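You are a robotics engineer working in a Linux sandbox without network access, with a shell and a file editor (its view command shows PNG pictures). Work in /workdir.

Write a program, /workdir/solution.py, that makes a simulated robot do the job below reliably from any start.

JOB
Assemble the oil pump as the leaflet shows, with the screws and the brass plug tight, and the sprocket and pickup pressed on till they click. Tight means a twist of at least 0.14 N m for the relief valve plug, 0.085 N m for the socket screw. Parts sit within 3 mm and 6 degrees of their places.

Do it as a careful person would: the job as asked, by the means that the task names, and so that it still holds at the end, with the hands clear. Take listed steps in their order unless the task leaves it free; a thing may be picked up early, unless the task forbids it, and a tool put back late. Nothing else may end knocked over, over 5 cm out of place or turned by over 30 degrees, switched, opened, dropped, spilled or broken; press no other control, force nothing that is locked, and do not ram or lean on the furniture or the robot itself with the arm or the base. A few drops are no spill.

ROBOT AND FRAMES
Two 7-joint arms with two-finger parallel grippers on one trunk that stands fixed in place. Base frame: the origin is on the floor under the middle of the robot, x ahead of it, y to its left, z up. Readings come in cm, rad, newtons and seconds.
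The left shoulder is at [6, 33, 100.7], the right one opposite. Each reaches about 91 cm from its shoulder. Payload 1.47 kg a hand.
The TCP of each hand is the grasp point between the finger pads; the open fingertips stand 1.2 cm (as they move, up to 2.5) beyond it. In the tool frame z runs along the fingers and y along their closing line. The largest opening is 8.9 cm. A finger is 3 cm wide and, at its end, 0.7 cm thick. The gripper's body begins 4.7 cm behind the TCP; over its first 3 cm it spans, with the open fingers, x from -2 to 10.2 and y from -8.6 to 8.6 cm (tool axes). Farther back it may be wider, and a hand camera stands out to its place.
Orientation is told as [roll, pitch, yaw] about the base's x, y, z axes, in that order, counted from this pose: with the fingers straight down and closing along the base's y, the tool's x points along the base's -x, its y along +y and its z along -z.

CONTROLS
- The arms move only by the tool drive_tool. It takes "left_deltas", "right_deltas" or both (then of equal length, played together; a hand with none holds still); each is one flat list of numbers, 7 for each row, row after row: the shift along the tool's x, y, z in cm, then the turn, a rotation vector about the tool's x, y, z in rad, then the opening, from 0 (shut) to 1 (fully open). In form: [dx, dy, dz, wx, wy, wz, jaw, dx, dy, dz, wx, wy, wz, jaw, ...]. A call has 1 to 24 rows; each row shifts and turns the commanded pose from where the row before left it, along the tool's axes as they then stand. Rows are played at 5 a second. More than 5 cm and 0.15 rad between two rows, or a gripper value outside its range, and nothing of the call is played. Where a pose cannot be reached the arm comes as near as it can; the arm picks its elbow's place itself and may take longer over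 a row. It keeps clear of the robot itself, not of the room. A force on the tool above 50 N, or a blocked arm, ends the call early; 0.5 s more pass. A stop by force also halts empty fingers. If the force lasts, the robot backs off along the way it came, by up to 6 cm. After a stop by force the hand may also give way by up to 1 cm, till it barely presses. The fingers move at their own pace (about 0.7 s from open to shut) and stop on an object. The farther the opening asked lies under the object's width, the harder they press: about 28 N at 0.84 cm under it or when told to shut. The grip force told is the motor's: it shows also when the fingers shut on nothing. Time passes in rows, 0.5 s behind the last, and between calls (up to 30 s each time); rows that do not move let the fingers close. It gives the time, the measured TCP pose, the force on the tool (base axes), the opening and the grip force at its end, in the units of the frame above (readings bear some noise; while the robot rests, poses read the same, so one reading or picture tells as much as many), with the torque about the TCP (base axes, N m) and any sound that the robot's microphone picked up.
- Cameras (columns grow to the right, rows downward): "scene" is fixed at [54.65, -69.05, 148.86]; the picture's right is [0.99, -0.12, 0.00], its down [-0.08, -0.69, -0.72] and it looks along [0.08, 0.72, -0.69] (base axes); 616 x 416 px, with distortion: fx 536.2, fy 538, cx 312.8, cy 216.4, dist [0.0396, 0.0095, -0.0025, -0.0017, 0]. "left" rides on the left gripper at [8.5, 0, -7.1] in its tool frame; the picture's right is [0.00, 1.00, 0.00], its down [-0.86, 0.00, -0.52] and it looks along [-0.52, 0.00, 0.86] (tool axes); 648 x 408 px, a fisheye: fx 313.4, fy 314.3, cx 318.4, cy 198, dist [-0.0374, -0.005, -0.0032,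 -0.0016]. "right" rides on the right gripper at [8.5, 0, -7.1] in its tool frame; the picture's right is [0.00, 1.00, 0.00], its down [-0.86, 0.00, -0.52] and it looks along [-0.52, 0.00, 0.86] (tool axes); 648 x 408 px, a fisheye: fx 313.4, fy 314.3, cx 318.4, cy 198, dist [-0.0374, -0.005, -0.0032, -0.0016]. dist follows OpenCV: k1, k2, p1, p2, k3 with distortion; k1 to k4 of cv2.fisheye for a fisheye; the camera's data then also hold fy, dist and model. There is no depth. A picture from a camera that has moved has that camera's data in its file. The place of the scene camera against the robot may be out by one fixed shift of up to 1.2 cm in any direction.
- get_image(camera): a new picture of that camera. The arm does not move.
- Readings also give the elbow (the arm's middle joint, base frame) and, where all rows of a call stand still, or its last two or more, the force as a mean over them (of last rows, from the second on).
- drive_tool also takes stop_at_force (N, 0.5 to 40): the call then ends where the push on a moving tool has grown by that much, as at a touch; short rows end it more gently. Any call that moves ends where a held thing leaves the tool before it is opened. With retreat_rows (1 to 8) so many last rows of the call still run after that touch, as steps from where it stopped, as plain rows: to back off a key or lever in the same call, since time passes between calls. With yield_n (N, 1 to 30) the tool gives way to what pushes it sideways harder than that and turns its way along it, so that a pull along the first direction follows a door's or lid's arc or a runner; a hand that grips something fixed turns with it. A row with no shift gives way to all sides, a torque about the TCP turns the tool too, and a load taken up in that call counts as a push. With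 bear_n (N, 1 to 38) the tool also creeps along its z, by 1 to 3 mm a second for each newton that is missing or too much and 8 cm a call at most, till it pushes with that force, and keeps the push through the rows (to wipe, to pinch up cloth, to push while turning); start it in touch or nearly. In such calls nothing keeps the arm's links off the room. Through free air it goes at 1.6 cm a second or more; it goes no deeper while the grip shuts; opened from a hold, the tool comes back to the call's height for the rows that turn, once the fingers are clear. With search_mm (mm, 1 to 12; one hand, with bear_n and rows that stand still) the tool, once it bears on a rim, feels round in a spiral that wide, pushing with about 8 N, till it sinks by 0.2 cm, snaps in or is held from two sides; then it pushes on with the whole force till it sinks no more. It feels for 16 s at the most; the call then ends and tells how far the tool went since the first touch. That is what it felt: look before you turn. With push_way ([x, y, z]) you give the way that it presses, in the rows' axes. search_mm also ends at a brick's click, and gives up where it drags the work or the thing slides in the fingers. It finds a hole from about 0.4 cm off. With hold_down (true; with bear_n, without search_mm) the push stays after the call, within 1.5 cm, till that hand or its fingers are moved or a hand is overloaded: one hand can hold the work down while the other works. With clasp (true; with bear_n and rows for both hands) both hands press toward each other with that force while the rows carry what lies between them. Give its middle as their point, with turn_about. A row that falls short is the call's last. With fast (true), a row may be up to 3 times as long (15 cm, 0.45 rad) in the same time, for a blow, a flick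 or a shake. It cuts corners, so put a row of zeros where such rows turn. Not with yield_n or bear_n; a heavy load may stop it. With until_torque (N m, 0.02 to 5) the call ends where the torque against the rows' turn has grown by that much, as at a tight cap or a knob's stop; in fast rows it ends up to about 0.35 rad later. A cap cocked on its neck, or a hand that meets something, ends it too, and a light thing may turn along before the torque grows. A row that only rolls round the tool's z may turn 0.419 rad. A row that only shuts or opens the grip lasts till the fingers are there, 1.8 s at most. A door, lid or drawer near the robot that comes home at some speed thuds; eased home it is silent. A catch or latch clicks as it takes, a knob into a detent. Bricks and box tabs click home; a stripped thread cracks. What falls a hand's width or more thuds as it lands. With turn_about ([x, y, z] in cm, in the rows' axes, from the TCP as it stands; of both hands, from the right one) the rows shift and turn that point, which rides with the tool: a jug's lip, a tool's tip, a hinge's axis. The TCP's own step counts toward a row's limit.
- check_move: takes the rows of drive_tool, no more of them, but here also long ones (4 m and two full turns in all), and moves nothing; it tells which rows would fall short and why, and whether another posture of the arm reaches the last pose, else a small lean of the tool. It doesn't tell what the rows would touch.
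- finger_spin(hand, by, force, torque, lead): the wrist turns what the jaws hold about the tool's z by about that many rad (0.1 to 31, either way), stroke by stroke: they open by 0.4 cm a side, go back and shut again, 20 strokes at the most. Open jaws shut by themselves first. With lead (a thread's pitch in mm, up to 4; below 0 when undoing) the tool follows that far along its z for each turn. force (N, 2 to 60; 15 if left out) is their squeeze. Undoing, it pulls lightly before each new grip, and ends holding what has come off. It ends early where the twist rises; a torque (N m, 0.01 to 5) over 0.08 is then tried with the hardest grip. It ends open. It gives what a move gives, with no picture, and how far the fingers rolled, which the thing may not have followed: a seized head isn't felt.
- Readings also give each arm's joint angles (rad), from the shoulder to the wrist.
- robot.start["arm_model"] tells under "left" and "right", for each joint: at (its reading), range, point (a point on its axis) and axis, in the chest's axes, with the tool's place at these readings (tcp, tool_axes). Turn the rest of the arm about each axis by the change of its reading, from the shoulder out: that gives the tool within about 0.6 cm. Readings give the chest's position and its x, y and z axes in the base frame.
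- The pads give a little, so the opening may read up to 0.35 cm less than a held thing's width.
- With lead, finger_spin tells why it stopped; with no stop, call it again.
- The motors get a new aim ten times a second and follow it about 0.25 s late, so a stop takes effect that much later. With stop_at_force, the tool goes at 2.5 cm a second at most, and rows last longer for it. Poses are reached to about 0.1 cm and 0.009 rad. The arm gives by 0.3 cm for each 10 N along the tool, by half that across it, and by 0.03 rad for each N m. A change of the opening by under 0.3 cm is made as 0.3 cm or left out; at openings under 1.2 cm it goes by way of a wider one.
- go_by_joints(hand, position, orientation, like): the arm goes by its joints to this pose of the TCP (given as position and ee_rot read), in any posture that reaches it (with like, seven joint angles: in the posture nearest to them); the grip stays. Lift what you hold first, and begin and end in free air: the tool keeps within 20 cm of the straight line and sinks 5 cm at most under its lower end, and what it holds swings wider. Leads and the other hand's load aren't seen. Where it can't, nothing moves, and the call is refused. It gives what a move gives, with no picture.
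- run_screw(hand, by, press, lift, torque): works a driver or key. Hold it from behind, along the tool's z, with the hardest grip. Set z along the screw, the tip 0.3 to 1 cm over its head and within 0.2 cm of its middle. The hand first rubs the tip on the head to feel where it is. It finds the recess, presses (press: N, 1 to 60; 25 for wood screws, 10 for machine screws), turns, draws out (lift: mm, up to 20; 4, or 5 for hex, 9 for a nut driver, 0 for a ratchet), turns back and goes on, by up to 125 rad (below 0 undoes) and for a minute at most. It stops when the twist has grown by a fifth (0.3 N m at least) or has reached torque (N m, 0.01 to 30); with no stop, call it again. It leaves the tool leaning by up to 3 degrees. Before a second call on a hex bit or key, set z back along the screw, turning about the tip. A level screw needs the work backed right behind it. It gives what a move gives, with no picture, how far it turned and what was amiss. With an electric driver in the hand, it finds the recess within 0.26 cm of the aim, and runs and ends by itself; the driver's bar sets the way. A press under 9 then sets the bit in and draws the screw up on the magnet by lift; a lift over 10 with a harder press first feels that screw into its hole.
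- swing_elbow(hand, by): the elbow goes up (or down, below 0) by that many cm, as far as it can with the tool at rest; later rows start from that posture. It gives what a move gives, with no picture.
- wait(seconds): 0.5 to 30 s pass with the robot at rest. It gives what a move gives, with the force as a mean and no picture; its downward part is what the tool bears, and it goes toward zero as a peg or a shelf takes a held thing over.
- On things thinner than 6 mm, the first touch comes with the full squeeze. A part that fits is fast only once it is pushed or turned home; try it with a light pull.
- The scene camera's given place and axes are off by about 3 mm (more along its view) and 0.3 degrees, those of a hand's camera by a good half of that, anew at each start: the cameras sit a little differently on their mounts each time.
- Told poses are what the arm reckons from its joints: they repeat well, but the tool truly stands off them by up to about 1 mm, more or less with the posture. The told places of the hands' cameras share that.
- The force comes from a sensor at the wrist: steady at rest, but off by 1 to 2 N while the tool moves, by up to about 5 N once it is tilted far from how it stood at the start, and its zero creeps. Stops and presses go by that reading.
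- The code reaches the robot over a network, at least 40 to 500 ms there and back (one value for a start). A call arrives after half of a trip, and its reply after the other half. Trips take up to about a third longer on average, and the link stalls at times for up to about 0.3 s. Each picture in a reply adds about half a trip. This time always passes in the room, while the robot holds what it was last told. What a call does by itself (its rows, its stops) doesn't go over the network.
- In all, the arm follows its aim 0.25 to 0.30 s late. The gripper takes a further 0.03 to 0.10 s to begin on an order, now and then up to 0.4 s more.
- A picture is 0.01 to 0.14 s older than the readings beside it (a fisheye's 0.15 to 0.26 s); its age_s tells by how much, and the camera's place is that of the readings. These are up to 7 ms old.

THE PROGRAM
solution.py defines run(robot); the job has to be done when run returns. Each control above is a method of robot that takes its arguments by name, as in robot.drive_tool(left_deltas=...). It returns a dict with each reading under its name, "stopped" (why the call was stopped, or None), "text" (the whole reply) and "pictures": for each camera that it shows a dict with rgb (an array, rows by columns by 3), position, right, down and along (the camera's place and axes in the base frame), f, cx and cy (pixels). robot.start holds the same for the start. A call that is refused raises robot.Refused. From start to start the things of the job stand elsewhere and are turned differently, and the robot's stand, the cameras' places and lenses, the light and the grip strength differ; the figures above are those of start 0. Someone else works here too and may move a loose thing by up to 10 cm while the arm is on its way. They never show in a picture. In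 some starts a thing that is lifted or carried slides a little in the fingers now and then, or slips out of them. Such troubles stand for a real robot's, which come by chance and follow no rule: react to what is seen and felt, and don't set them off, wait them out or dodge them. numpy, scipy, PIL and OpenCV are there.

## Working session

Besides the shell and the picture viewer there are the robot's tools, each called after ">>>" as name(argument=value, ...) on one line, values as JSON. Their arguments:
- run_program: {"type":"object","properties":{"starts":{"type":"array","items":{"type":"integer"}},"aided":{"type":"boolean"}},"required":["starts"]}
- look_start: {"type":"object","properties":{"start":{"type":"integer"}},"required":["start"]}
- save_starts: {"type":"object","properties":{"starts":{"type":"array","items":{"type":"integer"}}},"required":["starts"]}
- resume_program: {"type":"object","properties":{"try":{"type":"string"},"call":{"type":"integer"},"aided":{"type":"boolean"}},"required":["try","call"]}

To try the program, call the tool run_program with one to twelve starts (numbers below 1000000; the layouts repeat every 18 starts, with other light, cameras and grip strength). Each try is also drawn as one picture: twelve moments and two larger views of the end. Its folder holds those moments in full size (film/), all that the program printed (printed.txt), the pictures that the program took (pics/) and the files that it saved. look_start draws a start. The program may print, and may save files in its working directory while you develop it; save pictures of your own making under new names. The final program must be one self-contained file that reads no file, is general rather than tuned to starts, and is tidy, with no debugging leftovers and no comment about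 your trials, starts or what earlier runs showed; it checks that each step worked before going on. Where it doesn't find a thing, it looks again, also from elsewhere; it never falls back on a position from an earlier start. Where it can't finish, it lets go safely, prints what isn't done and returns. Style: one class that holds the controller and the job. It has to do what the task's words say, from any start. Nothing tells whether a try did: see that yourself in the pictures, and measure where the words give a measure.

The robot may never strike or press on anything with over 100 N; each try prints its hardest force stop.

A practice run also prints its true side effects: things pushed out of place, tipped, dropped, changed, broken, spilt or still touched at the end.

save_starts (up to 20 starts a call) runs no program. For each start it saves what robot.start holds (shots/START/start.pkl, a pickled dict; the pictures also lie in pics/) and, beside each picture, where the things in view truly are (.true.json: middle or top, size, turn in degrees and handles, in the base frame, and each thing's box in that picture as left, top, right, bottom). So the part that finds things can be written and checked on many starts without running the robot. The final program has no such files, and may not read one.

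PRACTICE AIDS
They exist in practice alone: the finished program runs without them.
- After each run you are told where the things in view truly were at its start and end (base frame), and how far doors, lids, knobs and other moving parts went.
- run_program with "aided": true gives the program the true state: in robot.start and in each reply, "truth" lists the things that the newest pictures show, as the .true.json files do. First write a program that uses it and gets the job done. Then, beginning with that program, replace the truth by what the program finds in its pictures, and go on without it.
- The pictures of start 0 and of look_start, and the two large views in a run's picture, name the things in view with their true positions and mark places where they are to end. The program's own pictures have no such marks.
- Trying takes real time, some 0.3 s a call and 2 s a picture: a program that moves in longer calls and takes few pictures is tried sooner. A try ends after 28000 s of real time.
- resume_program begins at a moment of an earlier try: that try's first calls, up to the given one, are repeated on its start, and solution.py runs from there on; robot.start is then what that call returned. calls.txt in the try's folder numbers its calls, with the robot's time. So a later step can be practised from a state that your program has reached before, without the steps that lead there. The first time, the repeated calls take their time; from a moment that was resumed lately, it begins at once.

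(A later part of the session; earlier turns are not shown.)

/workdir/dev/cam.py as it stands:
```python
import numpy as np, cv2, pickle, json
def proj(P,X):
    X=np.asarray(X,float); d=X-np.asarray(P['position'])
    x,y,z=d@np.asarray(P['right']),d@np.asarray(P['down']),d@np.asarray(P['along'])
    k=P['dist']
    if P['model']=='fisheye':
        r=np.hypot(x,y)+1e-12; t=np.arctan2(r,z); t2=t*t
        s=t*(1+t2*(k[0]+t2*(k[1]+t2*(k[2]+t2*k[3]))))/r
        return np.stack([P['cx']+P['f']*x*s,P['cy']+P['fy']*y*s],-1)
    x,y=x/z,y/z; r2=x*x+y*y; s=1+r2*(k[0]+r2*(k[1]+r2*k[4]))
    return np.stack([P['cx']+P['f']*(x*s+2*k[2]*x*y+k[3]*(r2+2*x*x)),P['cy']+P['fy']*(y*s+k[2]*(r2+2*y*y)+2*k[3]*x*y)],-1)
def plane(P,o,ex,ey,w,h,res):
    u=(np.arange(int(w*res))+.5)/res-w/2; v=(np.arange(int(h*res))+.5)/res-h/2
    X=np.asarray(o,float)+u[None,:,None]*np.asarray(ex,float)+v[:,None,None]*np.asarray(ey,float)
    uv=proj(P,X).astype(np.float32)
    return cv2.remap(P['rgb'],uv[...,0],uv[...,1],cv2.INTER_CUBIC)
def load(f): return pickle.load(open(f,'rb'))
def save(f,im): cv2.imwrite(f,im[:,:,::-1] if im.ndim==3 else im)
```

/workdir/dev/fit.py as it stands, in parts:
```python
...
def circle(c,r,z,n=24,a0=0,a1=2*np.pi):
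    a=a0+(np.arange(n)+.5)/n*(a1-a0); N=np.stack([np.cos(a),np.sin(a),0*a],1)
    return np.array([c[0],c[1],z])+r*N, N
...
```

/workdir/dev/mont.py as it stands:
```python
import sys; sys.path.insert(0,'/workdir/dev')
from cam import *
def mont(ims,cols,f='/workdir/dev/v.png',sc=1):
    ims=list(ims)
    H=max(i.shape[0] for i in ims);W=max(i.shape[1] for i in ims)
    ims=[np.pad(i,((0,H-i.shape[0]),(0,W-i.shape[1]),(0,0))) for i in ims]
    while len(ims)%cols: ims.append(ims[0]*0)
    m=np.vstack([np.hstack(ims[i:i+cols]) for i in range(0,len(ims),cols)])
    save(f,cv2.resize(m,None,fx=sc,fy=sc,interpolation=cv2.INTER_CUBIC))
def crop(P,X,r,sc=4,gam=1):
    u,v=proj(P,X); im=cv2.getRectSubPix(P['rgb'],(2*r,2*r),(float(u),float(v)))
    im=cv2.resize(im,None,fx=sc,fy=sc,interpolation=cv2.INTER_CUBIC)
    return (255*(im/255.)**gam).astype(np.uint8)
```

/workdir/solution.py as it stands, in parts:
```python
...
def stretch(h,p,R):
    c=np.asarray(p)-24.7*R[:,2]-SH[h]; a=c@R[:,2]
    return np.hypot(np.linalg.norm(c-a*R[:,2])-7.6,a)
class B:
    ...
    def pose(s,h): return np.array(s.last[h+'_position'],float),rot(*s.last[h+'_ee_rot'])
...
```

```bash
cd /workdir/dev
cat > p1_geom.py <<'E'
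"""Assembles the gear oil pump of the leaflet with two arms and their hand cameras.

Lengths are in cm, angles in rad, forces in N. Each thing has a frame on its vertical axis;
a pose is (x, y, z, yaw) of that frame.
"""
from types import SimpleNamespace

import cv2
import numpy as np
from scipy.optimize import least_squares
from scipy.spatial.transform import Rotation

PI = np.pi
UP = np.array([0.0, 0.0, 1.0])

# The robot.
SIDE = {"left": 1, "right": -1}
FULL_OPEN = 8.89
MAX_STRETCH = 63.3
REST_JOINTS = [0.28, -0.28, -0.13, 2.23, -0.04, 1.19, 0.16]
BENCH_GUESS = 74.0

# The pump, in the housing's frame: x points at the relief valve tower, z counts from the bench.
FLOOR, DECK, TOWER_TOP, LID = 1.2, 3.4, 5.3, 0.8
IDLER_AXIS, DRIVE_AXIS, TOWER_AXIS = (1.62, 0.0), (-1.62, 0.0), (6.6, 0.0)
PICKUP_AXIS = (1.2, -2.2)
DOWEL_HOLES = [(4.4, 0.0), (-4.4, 0.0)]
SCREW_HOLES = [(4.3, 2.5), (-4.3, -2.5), (-4.3, 2.5), (4.3, -2.5)]
TOOTH_PITCH = 2 * PI / 10

# The racks, each in its own frame.
RACK_TOP, RACK_FLOOR, BLOCK_TOP = 1.5, 0.7, 4.0
PIN_RACK = {"spindle": [(-2.6, -4.0)], "dowel": [(-2.6, 0.5), (-2.6, 4.5)], "drive gear": [(2.4, -4.0)],
            "spring": [(2.4, 0.5)], "plunger": [(2.4, 4.5)]}
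SCREW_RACK = {"screw": [(-2.6, 5.4), (-2.6, 1.8), (-2.6, -1.8), (-2.6, -5.4)], "plug": [(2.4, 4.8)],
              "pickup": [(2.4, -0.4)]}


def unit(v):
    return v / np.linalg.norm(v, axis=-1, keepdims=True)


def wrap(angle, period=2 * PI):
    return (angle + period / 2) % period - period / 2


def heading(angle):
    return np.stack([np.cos(angle), np.sin(angle)], -1)


def spin(yaw):
    c, s = np.cos(yaw), np.sin(yaw)
    return np.array([[c, -s, 0], [s, c, 0], [0, 0, 1]])


def at(pose, xy, z=0.0):
    """The place of a point that is given in a thing's frame."""
    return pose[:3] + spin(pose[3]) @ np.array([xy[0], xy[1], z])


def attitude(yaw, lean=(0, 0)):
    """The axes of a tool that points down, turned by yaw and then leant towards the vector lean."""
    return Rotation.from_rotvec([lean[1], -lean[0], 0]).as_matrix() @ spin(yaw) @ np.diag([-1.0, 1.0, -1.0])


def fingertip(width):
    """How far the fingertips stand beyond the TCP at this opening."""
    return np.sqrt(5.5 ** 2 - (width / 2 - 0.9) ** 2) - 3.0


# An outline is an array of edge points. Each row holds the place, the edge's direction, its
# outward normal, and the sign of the change in brightness along that normal (0: any change).

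def outline(xy, normals, z, sign):
    n = len(xy)
    normals = np.c_[normals, np.zeros(n)]
    return np.c_[xy, np.full(n, z), np.cross(UP, normals), normals, np.full(n, sign)]


def ring(centre, radius, z, count, sign=0, start=0.0, sweep=2 * PI):
    out = heading(start + (np.arange(count) + 0.5) / count * sweep)
    return outline(np.add(centre, radius * out), out, z, sign)


def polygon(corners, z, gap, margin, sign=0, centre=(0, 0)):
    """The sides of a counterclockwise polygon without their ends."""
    sides = []
    for a, b in zip(corners, np.roll(corners, -1, 0)):
        length, way = np.linalg.norm(b - a), unit(b - a)
        steps = np.linspace(margin, length - margin, max(2, round(length / gap)))
        sides.append(outline(centre + a + steps[:, None] * way, np.tile([way[1], -way[0]], (len(steps), 1)), z, sign))
    return np.vstack(sides)


def box(half_x, half_y, z, gap=0.6, sign=0):
    return polygon(np.array([[1, 1], [-1, 1], [-1, -1], [1, -1]]) * [half_x, half_y], z, gap, 0.6, sign)


def hexagon(centre, z):
    return polygon(1.386 * heading(np.arange(6) * PI / 3), z, 0.25, 0.2, centre=centre)


def teeth(centre, z, count, flank):
    """Both flanks of each tooth; flank lists (radius, half thickness) from the root outwards."""
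    flank = np.array(flank)
    middle, way = (flank[1:] + flank[:-1]) / 2, unit(flank[1:] - flank[:-1])
    edges = []
    for k in range(count):
        turn = spin(2 * PI * k / count)[:2, :2]
        for mirror in ([1, 1], [1, -1]):
            edges.append(outline(centre + middle * mirror @ turn.T, way[:, ::-1] * [-1, 1] * mirror @ turn.T, z, 0))
    return np.vstack(edges)


def gear_teeth(centre, z):
    return teeth(centre, z, 10, [(1.25, 0.2), (1.45, 0.235), (1.65, 0.2), (1.85, 0.1)])


def bolt_holes(z):
    return np.vstack([ring(c, 0.295, z, 10, 1) for c in SCREW_HOLES] + [ring(c, 0.39, z, 12, 1) for c in DOWEL_HOLES])


def pocket():
    return np.vstack([ring(IDLER_AXIS, 1.947, DECK, 12, 1, -PI / 2, PI), ring(DRIVE_AXIS, 1.947, DECK, 12, 1, PI / 2, PI)])


def tower():
    return np.vstack([ring(TOWER_AXIS, 0.62, TOWER_TOP, 14, 1), ring(TOWER_AXIS, 1.29, TOWER_TOP, 16)])


def cover(z):
    return np.vstack([box(5.21, 3.41, z + LID), bolt_holes(z + LID), ring(DRIVE_AXIS, 0.6, z + 2.65, 14, 1),
                      ring(PICKUP_AXIS, 0.62, z + 1.8, 14, 1)])


OUTLINES = {
    "housing": np.vstack([box(5.21, 3.41, DECK), bolt_holes(DECK), pocket(), tower()]),
    "cover": cover(0.0),
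    "idler gear": np.vstack([gear_teeth((0, 0), 2.2), ring((0, 0), 0.6, 2.2, 24, 1)]),
    "sprocket": np.vstack([teeth((0, 0), 0.35, 14, [(1.55, 0.2), (1.82, 0.05)]), ring((0, 0), 0.61, 1.52, 20, 1),
                           ring((0, 0), 1.08, 1.55, 20)]),
    "pin rack": box(4.8, 6.8, RACK_TOP, 0.4),
    "screw rack": box(4.8, 7.3, RACK_TOP, 0.4),
    "key block": box(2.5, 2.5, BLOCK_TOP, 0.3),
}

# What stands in the racks at the start tells them from each other and shows which way they face.
CONTENTS = {
    "pin rack": np.vstack([gear_teeth(PIN_RACK["drive gear"][0], 3.9), ring(PIN_RACK["spring"][0], 0.58, 2.8, 12),
                           ring(PIN_RACK["plunger"][0], 0.58, 2.45, 12), ring(PIN_RACK["spindle"][0], 0.56, 3.65, 12)]),
    "screw rack": np.vstack([ring(c, 0.5, 2.8, 12, 1) for c in SCREW_RACK["screw"]]
                            + [hexagon(SCREW_RACK["plug"][0], 2.8), ring(SCREW_RACK["pickup"][0], 1.66, 7.05, 24)]),
    "key block": box(0.8, 3.55, 10.3, 0.3),
}
SYMMETRY = {"idler gear": TOOTH_PITCH, "sprocket": 2 * PI / 14, "key block": PI}
E
cat > p2_vision.py <<'E'


# Seeing. A view is a fisheye picture with its camera's place and the pose of the hand that carries it.

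def project(view, points):
    x, y, z = np.moveaxis((points - view.origin) @ view.axes, -1, 0)
    r = np.hypot(x, y) + 1e-9
    t = np.arctan2(r, z)
    scale = t * np.polyval([*view.dist[::-1], 1.0], t * t) / r
    return np.stack([x * scale, y * scale], -1) * view.focal + view.centre


def remounted(view, error):
    """The view with its camera shifted and turned in its own axes."""
    return SimpleNamespace(**{**vars(view), "origin": view.origin + view.axes @ error[:3],
                              "axes": view.axes @ Rotation.from_rotvec(error[3:]).as_matrix()})


def in_sight(view, points):
    """Which points are in the picture and not behind the hand's own fingers."""
    uv = project(view, points)
    height, width = view.image.shape[:2]
    clear = ((uv > 4) & (uv < [width - 5, height - 30])).all(-1) & (np.linalg.norm(uv - view.centre, axis=-1) < 305)
    eye = (view.origin - view.tcp) @ view.tool
    rays = (points - view.origin) @ view.tool + 1e-9
    gap, tip = view.width / 2, fingertip(view.width)
    for low, high in (([-1.55, gap, tip - 4.2], [1.55, gap + 0.75, tip]),
                      ([-1.3, gap + 0.5, -4.7], [1.3, gap + 1.6, tip - 1.3]),
                      ([-1.9, gap + 0.4, -4.7], [1.9, gap + 4.2, tip - 3.6])):
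        for mirror in ([1, 1, 1], [1, -1, 1]):
            a, b = (np.multiply(low, mirror) - eye) / rays, (np.multiply(high, mirror) - eye) / rays
            enter, leave = np.minimum(a, b).max(-1), np.maximum(a, b).min(-1)
            clear &= ~((enter < leave) & (enter < 0.99))
    return clear


def sample(view, uv):
    uv = uv.astype(np.float32)
    return cv2.remap(view.image, uv[..., 0], uv[..., 1], cv2.INTER_LINEAR, borderMode=cv2.BORDER_REPLICATE)


def placed(edges, pose, parent=None):
    """An outline moved to a pose; a fifth and sixth number of the pose tilt it about x and y."""
    turn, shift = spin(pose[3]), pose[:3]
    if len(pose) > 4:
        turn = Rotation.from_rotvec([pose[4], pose[5], 0]).as_matrix() @ turn
    if parent is not None:
        turn, shift = parent[1] @ turn, parent[0] + parent[1] @ shift
    return np.c_[edges[:, :3] @ turn.T + shift, edges[:, 3:6] @ turn.T, edges[:, 6:9] @ turn.T, edges[:, 9]]


def trace(view, edges, reach):
    """Looks across each edge point for the real edge: its pixel, the way across, and its contrast."""
    uv = project(view, edges[:, :3])
    along = unit(project(view, edges[:, :3] + 0.01 * edges[:, 3:6]) - uv)
    across = along[:, ::-1] * [1, -1]
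    across *= np.where(((project(view, edges[:, :3] + 0.01 * edges[:, 6:9]) - uv) * across).sum(1) < 0, -1, 1)[:, None]
    steps = np.arange(-reach - 1, reach + 1.01, 0.5)
    line = uv[:, None] + steps[:, None] * across[:, None]
    colours = sum(sample(view, line + k * along[:, None]) for k in (-0.7, 0, 0.7)) / 3
    change, steps = colours[:, 2:] - colours[:, :-2], steps[1:-1]
    contrast = np.where(edges[:, 9:] == 0, np.linalg.norm(change, axis=2) / 3 ** 0.5, change.mean(2) * edges[:, 9:])
    before, here, after = contrast[:, :-2], contrast[:, 1:-1], contrast[:, 2:]
    peaks = np.where((here >= before) & (here > after), np.maximum(here, 0), 0)
    rows = np.arange(len(edges))
    best = rows, (np.sqrt(peaks) * np.exp(-0.5 * (steps[1:-1] / reach) ** 2)).argmax(1)
    bend = np.minimum(before[best] - 2 * here[best] + after[best], -1e-6)
    offset = steps[1:-1][best[1]] + np.clip(0.25 * (before[best] - after[best]) / bend, -0.25, 0.25)
    return uv + offset[:, None] * across, across, peaks[best]


def align(scenes, start, slack, reaches=(4, 2.5, 1.5)):
    """Fits numbers so that the outlines of scenes(numbers), a list of (view, outline), lie on the
    pictures' edges. Each number stays within about its slack of start, or is fixed if that is 0.
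    Gives the numbers and the share of the edge points in sight that met an edge."""
    start, slack = np.asarray(start, float), np.asarray(slack, float)
    free, steps = slack > 0, np.zeros(np.count_nonzero(slack))

    def numbers(steps):
        values = start.copy()
        values[free] += steps * slack[free]
        return values

    def misses(steps):
        return np.concatenate([((project(view, edges[keep, :3]) - uv) * across).sum(1)
                               for (view, edges), (keep, uv, across) in zip(scenes(numbers(steps)), found)]
                              + [0.3 * steps])

    for reach in reaches:
        found, expected = [], 0
        for view, edges in scenes(numbers(steps)):
            uv, across, contrast = trace(view, edges, reach)
            visible = in_sight(view, edges[:, :3])
            keep = visible & (contrast > 3.0)
            found.append((keep, uv[keep], across[keep]))
            expected += max(visible.sum(), 0.4 * len(edges))
        steps = least_squares(misses, steps, loss="cauchy", f_scale=reach / 4, diff_step=1e-4, xtol=1e-4,
                              ftol=1e-4, max_nfev=25).x
    return numbers(steps), np.count_nonzero(abs(misses(steps)[:-len(steps)]) < 0.6) / expected


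def fit(view, edges, pose, slack, reaches=(4, 2.5, 1.5), parent=None):
    return align(lambda p: [(view, placed(edges, p, parent))], pose, slack, reaches)


def edge_field(view, corner, cells, z, cell):
    """The picture's edges on a level plane, as complex numbers of twice their angle."""
    gx, gy = np.meshgrid(np.arange(cells[0]), np.arange(cells[1]), indexing="ij")
    points = np.stack([corner[0] + gx * cell, corner[1] + gy * cell, np.full(gx.shape, z)], -1)
    image = cv2.GaussianBlur(sample(view, project(view, points)), (0, 0), 0.6)
    dx, dy = np.gradient(image, axis=(0, 1))
    slope = dx + 1j * dy
    field = (slope ** 2).mean(2) / ((abs(slope) ** 2).mean(2) + 4.0 ** 2)
    return (field * in_sight(view, points)).astype(np.complex64)


def search(view, edges, z, centre, span, yaws, cell=0.15, count=4):
    """The best poses of an outline that stands on the height z within span of centre, with their scores."""
    pad = int(np.hypot(edges[:, 0], edges[:, 1]).max() / cell) + 2
    nx, ny = (2 * np.broadcast_to(span, 2) / cell + 1).astype(int)
    corner = np.subtract(centre[:2], span)
    fields = {h: edge_field(view, corner - pad * cell, (nx + 2 * pad, ny + 2 * pad), z + h, cell)
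              for h in set(edges[:, 2])}
    best, best_yaw = np.full((nx, ny), -1, np.float32), np.zeros((nx, ny))
    for yaw in yaws:
        turned = placed(edges, np.array([0, 0, 0, yaw]))
        total = np.zeros((nx, ny), np.complex64)
        for (i, j), h, way in zip(np.rint(turned[:, :2] / cell).astype(int) + pad, edges[:, 2],
                                  ((turned[:, 6] - 1j * turned[:, 7]) ** 2).astype(np.complex64)):
            total += fields[h][i:i + nx, j:j + ny] * way
        score = total.real / len(edges)
        best_yaw[score > best] = yaw
        best = np.maximum(best, score)
    poses, apart = [], int(1.0 / cell)
    for _ in range(count):
        i, j = np.unravel_index(best.argmax(), best.shape)
        poses.append((np.array([corner[0] + i * cell, corner[1] + j * cell, z, best_yaw[i, j]]), float(best[i, j])))
        best[max(i - apart, 0):i + apart, max(j - apart, 0):j + apart] = -1
    return poses


def all_yaws(name, edges):
    period = SYMMETRY.get(name, 2 * PI)
    return np.linspace(0, period, int(period * np.hypot(edges[:, 0], edges[:, 1]).mean() / 0.2) + 2, endpoint=False)
E
cat > dv.py <<'E'
import sys,json,glob,time; sys.path.insert(0,'/workdir/dev')
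from mont import mont,load,save
exec(open('/workdir/dev/p1_geom.py').read()+open('/workdir/dev/p2_vision.py').read())
np.set_printoptions(precision=3,suppress=True,linewidth=160)
def mkview(P,h):
    r=P['read']; R=Rotation.from_euler('xyz',r[h+'_ee_rot']).as_matrix()@np.diag([-1.,1,-1])
    im=cv2.GaussianBlur(P['rgb'].astype(np.float32),(0,0),0.6); im*=110/np.median(im[60:300,120:520].mean(2))
    return SimpleNamespace(image=im,origin=np.array(P['position']),axes=np.stack([P['right'],P['down'],P['along']],1),focal=np.array([P['f'],P['fy']]),centre=np.array([P['cx'],P['cy']]),dist=np.array(P['dist']),tcp=np.array(r[h+'_position']),tool=R,width=r[h+'_grip_width'])
def truth(s):
    T={}
    for c in ['scene','left','right']:
        for t in json.load(open(f'/workdir/shots/{s%18}/pics/000_{c}.true.json'))['things']: T[t['name']]=t
    o={}
    for a,b in(('housing','pump housing'),('cover','pump cover'),('idler gear','idler gear'),('sprocket','drive sprocket')):
        p=np.array([*T[b]['centre'][:2],74,np.radians(T[b]['yaw'])])
        if a=='housing': p[:2]-=1.35*heading(p[3])
        o[a]=p
    o['pin rack']=np.array([61.6,18.5,74,0]);o['screw rack']=np.array([61.5,-23.5,74,0]);o['key block']=np.array([75.55,-26.5,74,0])
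    return o
def show(v,edges=(),sc=2,around=None,r=60,gam=1):
    im=(255*np.clip(v.image/255,0,1)**gam).astype(np.uint8); im=cv2.resize(im,None,fx=sc,fy=sc,interpolation=cv2.INTER_CUBIC)
    for e in edges:
        for (a,b),ok in zip((project(v,e[:,:3])+.5)*sc-.5,in_sight(v,e[:,:3])): cv2.circle(im,(int(round(a)),int(round(b))),1,(0,255,255) if ok else (255,0,0),-1)
    if around is not None:
        a,b=(project(v,np.asarray(around,float)[:3])*sc); im=cv2.getRectSubPix(im,(2*r*sc,2*r*sc),(float(a),float(b)))
    return im
E
cat > t1.py <<'E'
from dv import *
ims=[]
for s in(2,6,15):
    T=truth(s)
    for k,h in(('s0','left'),('s1','right'),('s2','right')):
        v=mkview(load(f'/workdir/runs/005_start{s}/{k}.pkl'),h); E=[]; t0=time.time(); out=[]
        for n,e in OUTLINES.items():
            if n in CONTENTS: e=np.vstack([e,CONTENTS[n]])
            c=search(v,e,74,[71,v.origin[1]],(20,16),all_yaws(n,e),count=3)
            o=[]
            for p,sc in c:
                q,f=fit(v,e,p,[1,1,.3,.2]); good=np.linalg.norm(q[:2]-T[n][:2])<.6
                o.append(f"{'*' if good else ''}{sc:.2f}/{f:.2f}")
                if good: E.append(placed(e,q))
            out.append(n[:7]+' '+' '.join(o[:2]))
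        print(s,k,'%.0fs'%(time.time()-t0),' | '.join(out)); ims.append(show(v,E,1))
mont(ims,3)
E
python3 t1.py
```

```text
2 s0 7s housing 0.38/0.33 0.28/0.25 | cover *0.89/0.95 0.37/0.31 | idler g *0.57/0.93 0.35/0.42 | sprocke 0.52/0.65 0.45/0.34 | pin rac *0.58/0.71 0.38/0.38 | screw r 0.47/0.48 0.46/0.53 | key blo 0.50/0.49 0.45/0.51
2 s1 7s housing *0.90/0.94 0.32/0.22 | cover *0.91/0.90 0.42/0.30 | idler g *0.38/0.95 0.34/0.39 | sprocke *0.56/0.82 0.45/0.69 | pin rac 0.31/0.31 0.30/0.39 | screw r 0.28/0.25 0.28/0.32 | key blo 0.46/0.52 0.45/0.52
2 s2 7s housing 0.27/0.20 0.21/0.13 | cover 0.29/0.28 0.27/0.20 | idler g 0.29/0.10 0.27/0.27 | sprocke *0.59/0.91 0.35/0.18 | pin rac 0.47/0.48 0.45/0.49 | screw r *0.92/0.89 0.42/0.43 | key blo *0.75/0.61 *0.55/0.61
6 s0 7s housing 0.32/0.25 0.24/0.18 | cover *0.78/0.92 0.30/0.18 | idler g 0.29/0.40 0.28/0.26 | sprocke 0.45/0.44 0.41/0.25 | pin rac *0.63/0.66 0.36/0.44 | screw r 0.49/0.50 0.48/0.46 | key blo 0.48/0.48 0.47/0.63
6 s1 7s housing *0.95/0.99 0.32/0.23 | cover 0.32/0.26 0.31/0.27 | idler g *0.42/0.83 0.33/0.36 | sprocke *0.52/0.79 0.46/0.34 | pin rac 0.30/0.28 0.27/0.27 | screw r 0.32/0.33 0.25/0.20 | key blo 0.50/0.25 0.44/0.48
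6 s2 7s housing 0.26/0.34 0.22/0.15 | cover 0.26/0.30 0.25/0.26 | idler g 0.31/0.27 0.31/0.35 | sprocke *0.58/0.75 0.45/0.24 | pin rac 0.46/0.49 0.42/0.48 | screw r *0.90/0.86 0.43/0.48 | key blo *0.70/0.57 0.47/0.66
15 s0 7s housing 0.28/0.29 0.27/0.16 | cover *0.91/0.89 0.44/0.26 | idler g *0.57/0.93 0.32/0.29 | sprocke 0.49/0.44 0.45/0.44 | pin rac *0.59/0.63 0.37/0.35 | screw r 0.47/0.48 0.45/0.47 | key blo 0.43/0.46 0.39/0.28
15 s1 7s housing *0.90/0.84 0.31/0.20 | cover 0.29/0.42 0.27/0.20 | idler g *0.55/0.92 0.33/0.21 | sprocke *0.49/0.60 0.39/0.43 | pin rac 0.28/0.27 0.27/0.28 | screw r 0.30/0.21 0.27/0.26 | key blo 0.53/0.38 0.47/0.34
15 s2 7s housing 0.21/0.20 0.21/0.17 | cover 0.28/0.28 0.27/0.22 | idler g 0.28/0.23 0.26/0.24 | sprocke *0.62/0.74 0.32/0.24 | pin rac 0.47/0.48 0.44/0.47 | screw r *0.92/0.83 0.41/0.34 | key blo *0.76/0.54 0.50/0.44
```

View /workdir/dev/v.png

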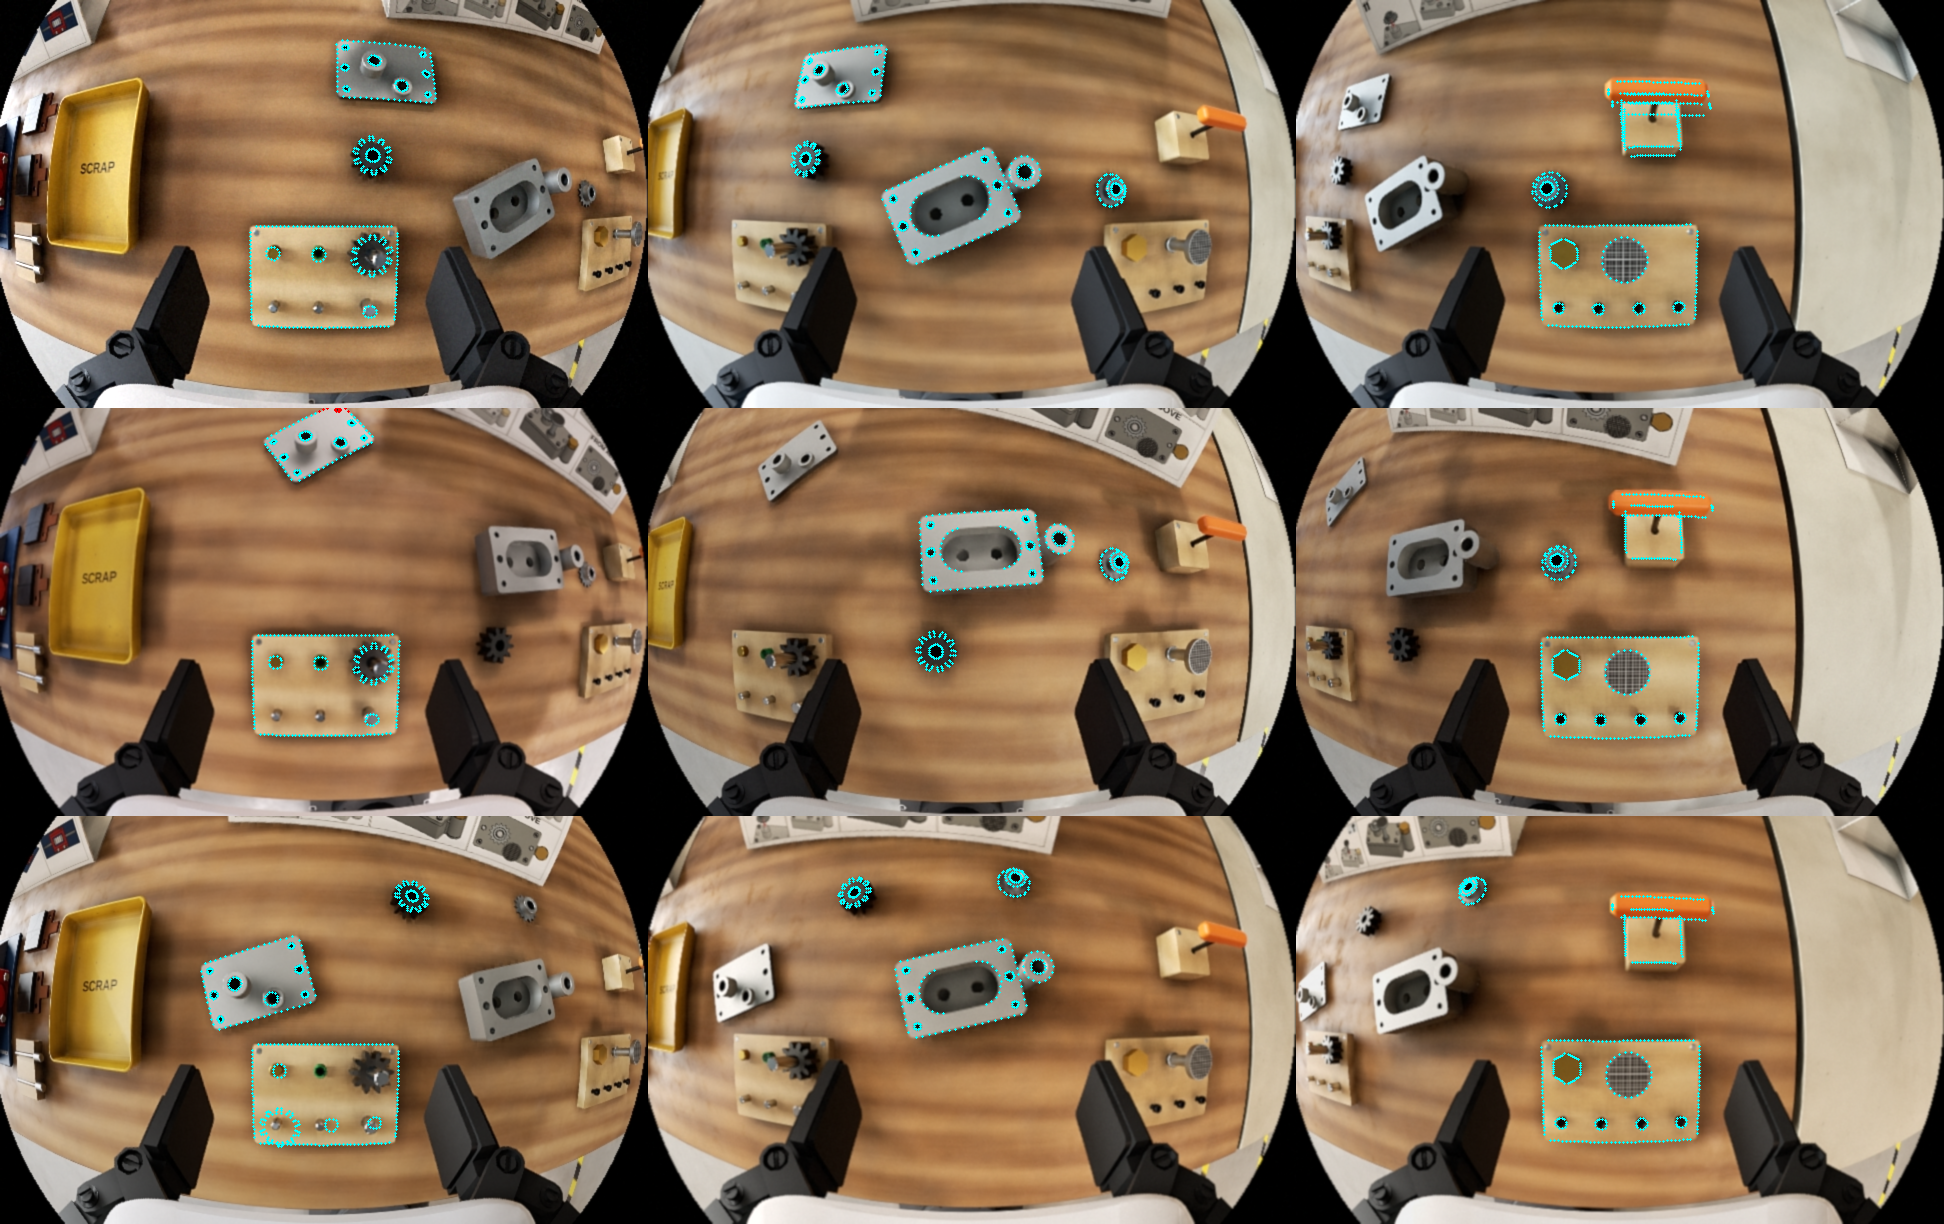

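```bash
cd /workdir/dev; cat > t2.py <<'E'
from dv import *
e=np.load('e10.npy')
L=lambda k:remounted(mkview(load(f'/workdir/runs/004_start10/{k}.pkl'),'right'),e)
V=[L(k) for k in('sp0','sp1','ht0')]
def sp(x): return placed(np.vstack([teeth((0,0),x[4],14,[(1.58,x[5]),(1.78,x[6])]),ring((0,0),x[7],x[8],20,1),ring((0,0),x[9],x[10],20)]),x[:4])
p=search(V[1],OUTLINES['sprocket'],73.95,[77,-9.8],1,all_yaws('sprocket',OUTLINES['sprocket']),cell=.08)[0];print(p)
x,f=align(lambda x:[(v,sp(x)) for v in V],[*p[0],.35,.18,.06,.61,1.52,1.08,1.55],[1,1,0,.3,1,1,1,1,1,1,1],(3,2,1.5,1.5));print(x,f,np.degrees(wrap(x[3]+np.radians(72),2*PI/14)))
ims=[show(v,[sp(x)],4,x[:3]+UP,50) for v in V]
V=[L(k) for k in('ht0','h2','sp0','sp1')]
def g(x): return placed(np.vstack([teeth((0,0),2.2,10,[(1.3,x[4]),(1.48,x[5]),(1.66,x[6]),(1.84,x[7])]),ring((0,0),x[8],2.2,20,1)]),x[:4])
x,f=align(lambda x:[(v,g(x)) for v in V[:1]],[78.1,12.8,73.95,np.radians(-76),.2,.23,.2,.1,.6],[1,1,0,.3,1,1,1,1,1],(3,2,1.5,1.5));print(x,f,np.degrees(x[3]))
ims+=[show(V[0],[g(x)],8,x[:3]+2*UP,25)]
V=[L(k) for k in('h3','ht0','h2','h4')]+[mkview(load(f'/workdir/runs/004_start10/q0.pkl'),'left')]
def c(x,k=0): return placed(np.vstack([box(5.21,3.41,.8),bolt_holes(.8),ring(DRIVE_AXIS,x[4],x[5],14,1),ring(x[6:8],x[8],x[9],14,1)]),x[:4]+k*np.array([*x[10:13],0]))
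x,f=align(lambda x:[(v,c(x,i==4)) for i,v in enumerate(V)],[71.53,21.98,73.96,-1.576,.6,2.65,1.2,-2.0,.6,1.8,-.15,-.1,-.1],[1,1,1,.3]+[1]*9,(4,3,2,1.5,1.5));print(x,f)
ims+=[show(V[i],[c(x,i==4)],3,x[:3]+2*UP,66) for i in(1,4)]
mont(ims,3)
E
python3 t2.py
```

```text
(array([76.96 , -9.84 , 73.95 ,  0.112]), 0.7461738586425781)
[76.967 -9.865 73.95   0.096  0.422  0.189  0.069  0.609  1.487  1.116  1.528] 0.8823529411764706 0.3589933360672708
[78.071 12.706 73.95  -1.335  0.228  0.25   0.226  0.134  0.584] 1.0 -76.4901222470452
[71.531 21.995 73.96  -1.574  0.603  2.631  1.381 -2.091  0.602  1.526 -0.115 -0.106 -0.13 ] 0.7734919983586377
```

View /workdir/dev/v.png

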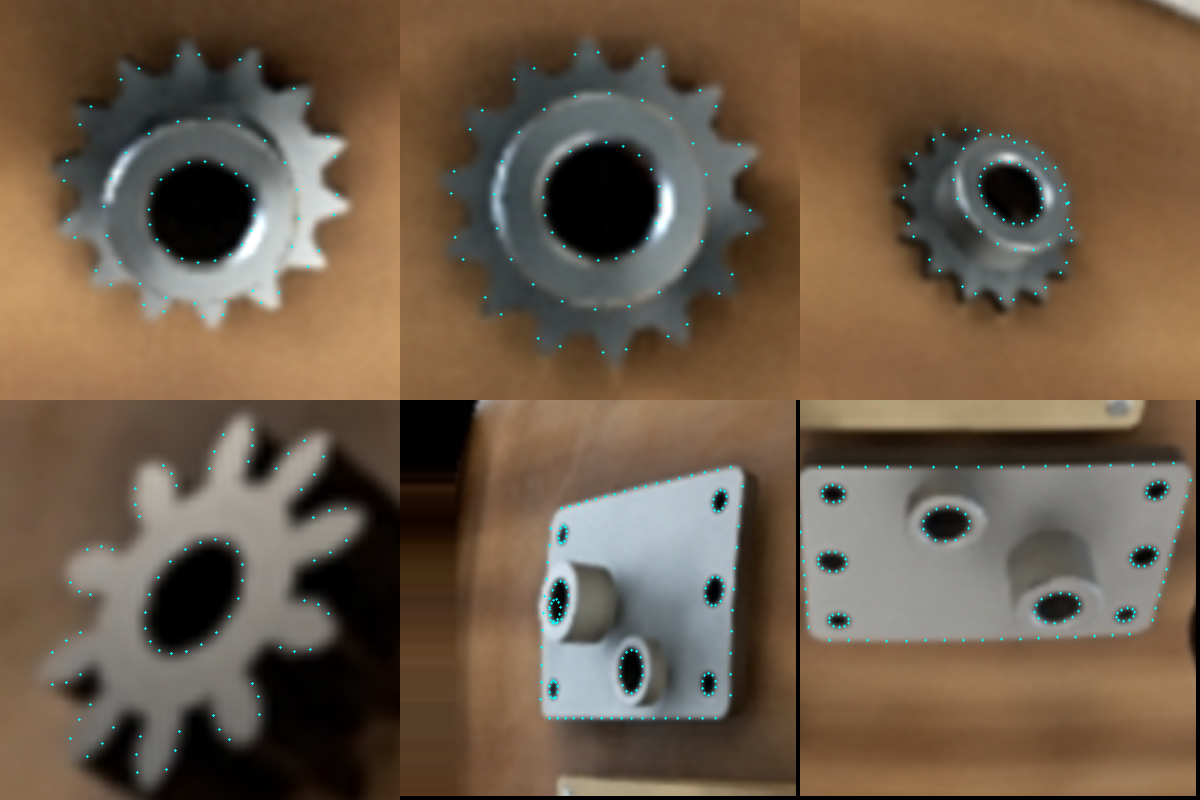

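```bash
cd /workdir/dev; python3 - <<'E'
import re
s=open('p1_geom.py').read()
s=s.replace("PICKUP_AXIS = (1.2, -2.2)","PICKUP_AXIS = (1.4, -2.1)")
s=s.replace("[(1.25, 0.2), (1.45, 0.235), (1.65, 0.2), (1.85, 0.1)]","[(1.3, 0.22), (1.48, 0.245), (1.66, 0.22), (1.84, 0.13)]")
s=s.replace("ring(DRIVE_AXIS, 0.6, z + 2.65, 14, 1),\n                      ring(PICKUP_AXIS, 0.62, z + 1.8, 14, 1)","ring(DRIVE_AXIS, 0.6, z + 2.63, 14, 1),\n                      ring(PICKUP_AXIS, 0.6, z + 1.53, 14, 1)")
s=s.replace("""teeth((0, 0), 0.35, 14, [(1.55, 0.2), (1.82, 0.05)]), ring((0, 0), 0.61, 1.52, 20, 1),
                           ring((0, 0), 1.08, 1.55, 20)""","""teeth((0, 0), 0.42, 14, [(1.58, 0.19), (1.78, 0.07)]), ring((0, 0), 0.61, 1.5, 20, 1),
                           ring((0, 0), 1.11, 1.53, 14)""")
s=s.replace("""np.vstack([gear_teeth(PIN_RACK["drive gear"][0], 3.9), ring(PIN_RACK["spring"][0], 0.58, 2.8, 12),
                           ring(PIN_RACK["plunger"][0], 0.58, 2.45, 12), ring(PIN_RACK["spindle"][0], 0.56, 3.65, 12)]),""","""np.vstack([ring(PIN_RACK["drive gear"][0], 1.75, 3.9, 20), ring(PIN_RACK["spring"][0], 0.58, 2.6, 16, 1),
                           ring(PIN_RACK["plunger"][0], 0.58, 2.3, 16, 1), ring(PIN_RACK["spindle"][0], 0.58, 3.6, 10)]
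                          + [ring(c, 0.4, 3.0, 8) for c in PIN_RACK["dowel"]]),""")
open('p1_geom.py','w').write(s)
E
cat > t3.py <<'E'
from dv import *
L=lambda k:mkview(load(f'/workdir/runs/004_start10/{k}.pkl'),'right')
A={k:L(k) for k in 'h0 h1 h2 h3 h4 h5 ht0 ht1'.split()}
H=OUTLINES['housing']
for ks in(list(A),['h1','h4','ht0'],['h2','h5','ht0'],['h0','h3','ht1'],['h0','h2','h4'],['h1','h4']):
    t=time.time()
    x,f=align(lambda x:[(remounted(A[k],x[4:]),placed(H,x[:4])) for k in ks],[64.4,.2,74,-1.42]+[0]*6,[1,1,1,.3,.3,.3,.3,.005,.005,.005],(6,4,2.5,1.5))
    v=remounted(A['h3'],x[4:]); print(ks,x[:4],x[4:],round(f,2),project(v,v.tcp+v.tool@[0,0,3.5]),round(time.time()-t,1))
for s in(2,6,15):
    v=mkview(load(f'/workdir/runs/005_start{s}/s0.pkl'),'left'); e=np.vstack([OUTLINES['pin rack'],CONTENTS['pin rack']])
    for y in (0,PI): print(s,search(v,e,74,[61.6,18.5],1,y+np.linspace(-.1,.1,7),count=1)[0][1],fit(v,e,[61.6,18.5,74,y],[1,1,.3,.2]))
E
python3 t3.py
```

```text
['h0', 'h1', 'h2', 'h3', 'h4', 'h5', 'ht0', 'ht1'] [64.374  0.19  73.945 -1.42 ] [-0.124  0.    -0.08  -0.001  0.001 -0.002] 0.94 [319.86  241.027] 0.2
['h1', 'h4', 'ht0'] [64.382  0.198 73.93  -1.423] [-0.113  0.021 -0.076  0.001  0.     0.001] 0.95 [320.035 241.063] 0.1
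['h2', 'h5', 'ht0'] [64.379  0.183 73.96  -1.421] [-0.132 -0.009 -0.081 -0.001  0.002 -0.   ] 0.93 [319.938 241.097] 0.1
['h0', 'h3', 'ht1'] [64.369  0.194 73.921 -1.42 ] [-0.115 -0.028 -0.058 -0.002  0.001 -0.002] 0.95 [319.737 241.315] 0.1
['h0', 'h2', 'h4'] [64.376  0.188 74.004 -1.425] [-0.069  0.047 -0.129  0.    -0.002  0.002] 0.93 [319.807 240.148] 0.1
['h1', 'h4'] [64.381  0.199 73.845 -1.423] [-0.1   -0.013 -0.021  0.001 -0.001 -0.   ] 0.94 [319.95 242.18] 0.0
2 0.7878357172012329 (array([61.618, 18.542, 74.254, -0.006]), np.float64(0.7268041237113402))
2 0.61794513463974 (array([61.614, 18.547, 74.266,  3.137]), np.float64(0.6958762886597938))
6 0.8452195525169373 (array([61.429, 18.397, 74.045, -0.008]), np.float64(0.7268041237113402))
6 0.6410107016563416 (array([61.432, 18.396, 74.065,  3.134]), np.float64(0.6597938144329897))
15 0.810703694820404 (array([61.499, 18.516, 73.971, -0.002]), np.float64(0.7216494845360825))
15 0.6561199426651001 (array([61.497, 18.513, 73.988,  3.141]), np.float64(0.6701030927835051))
```

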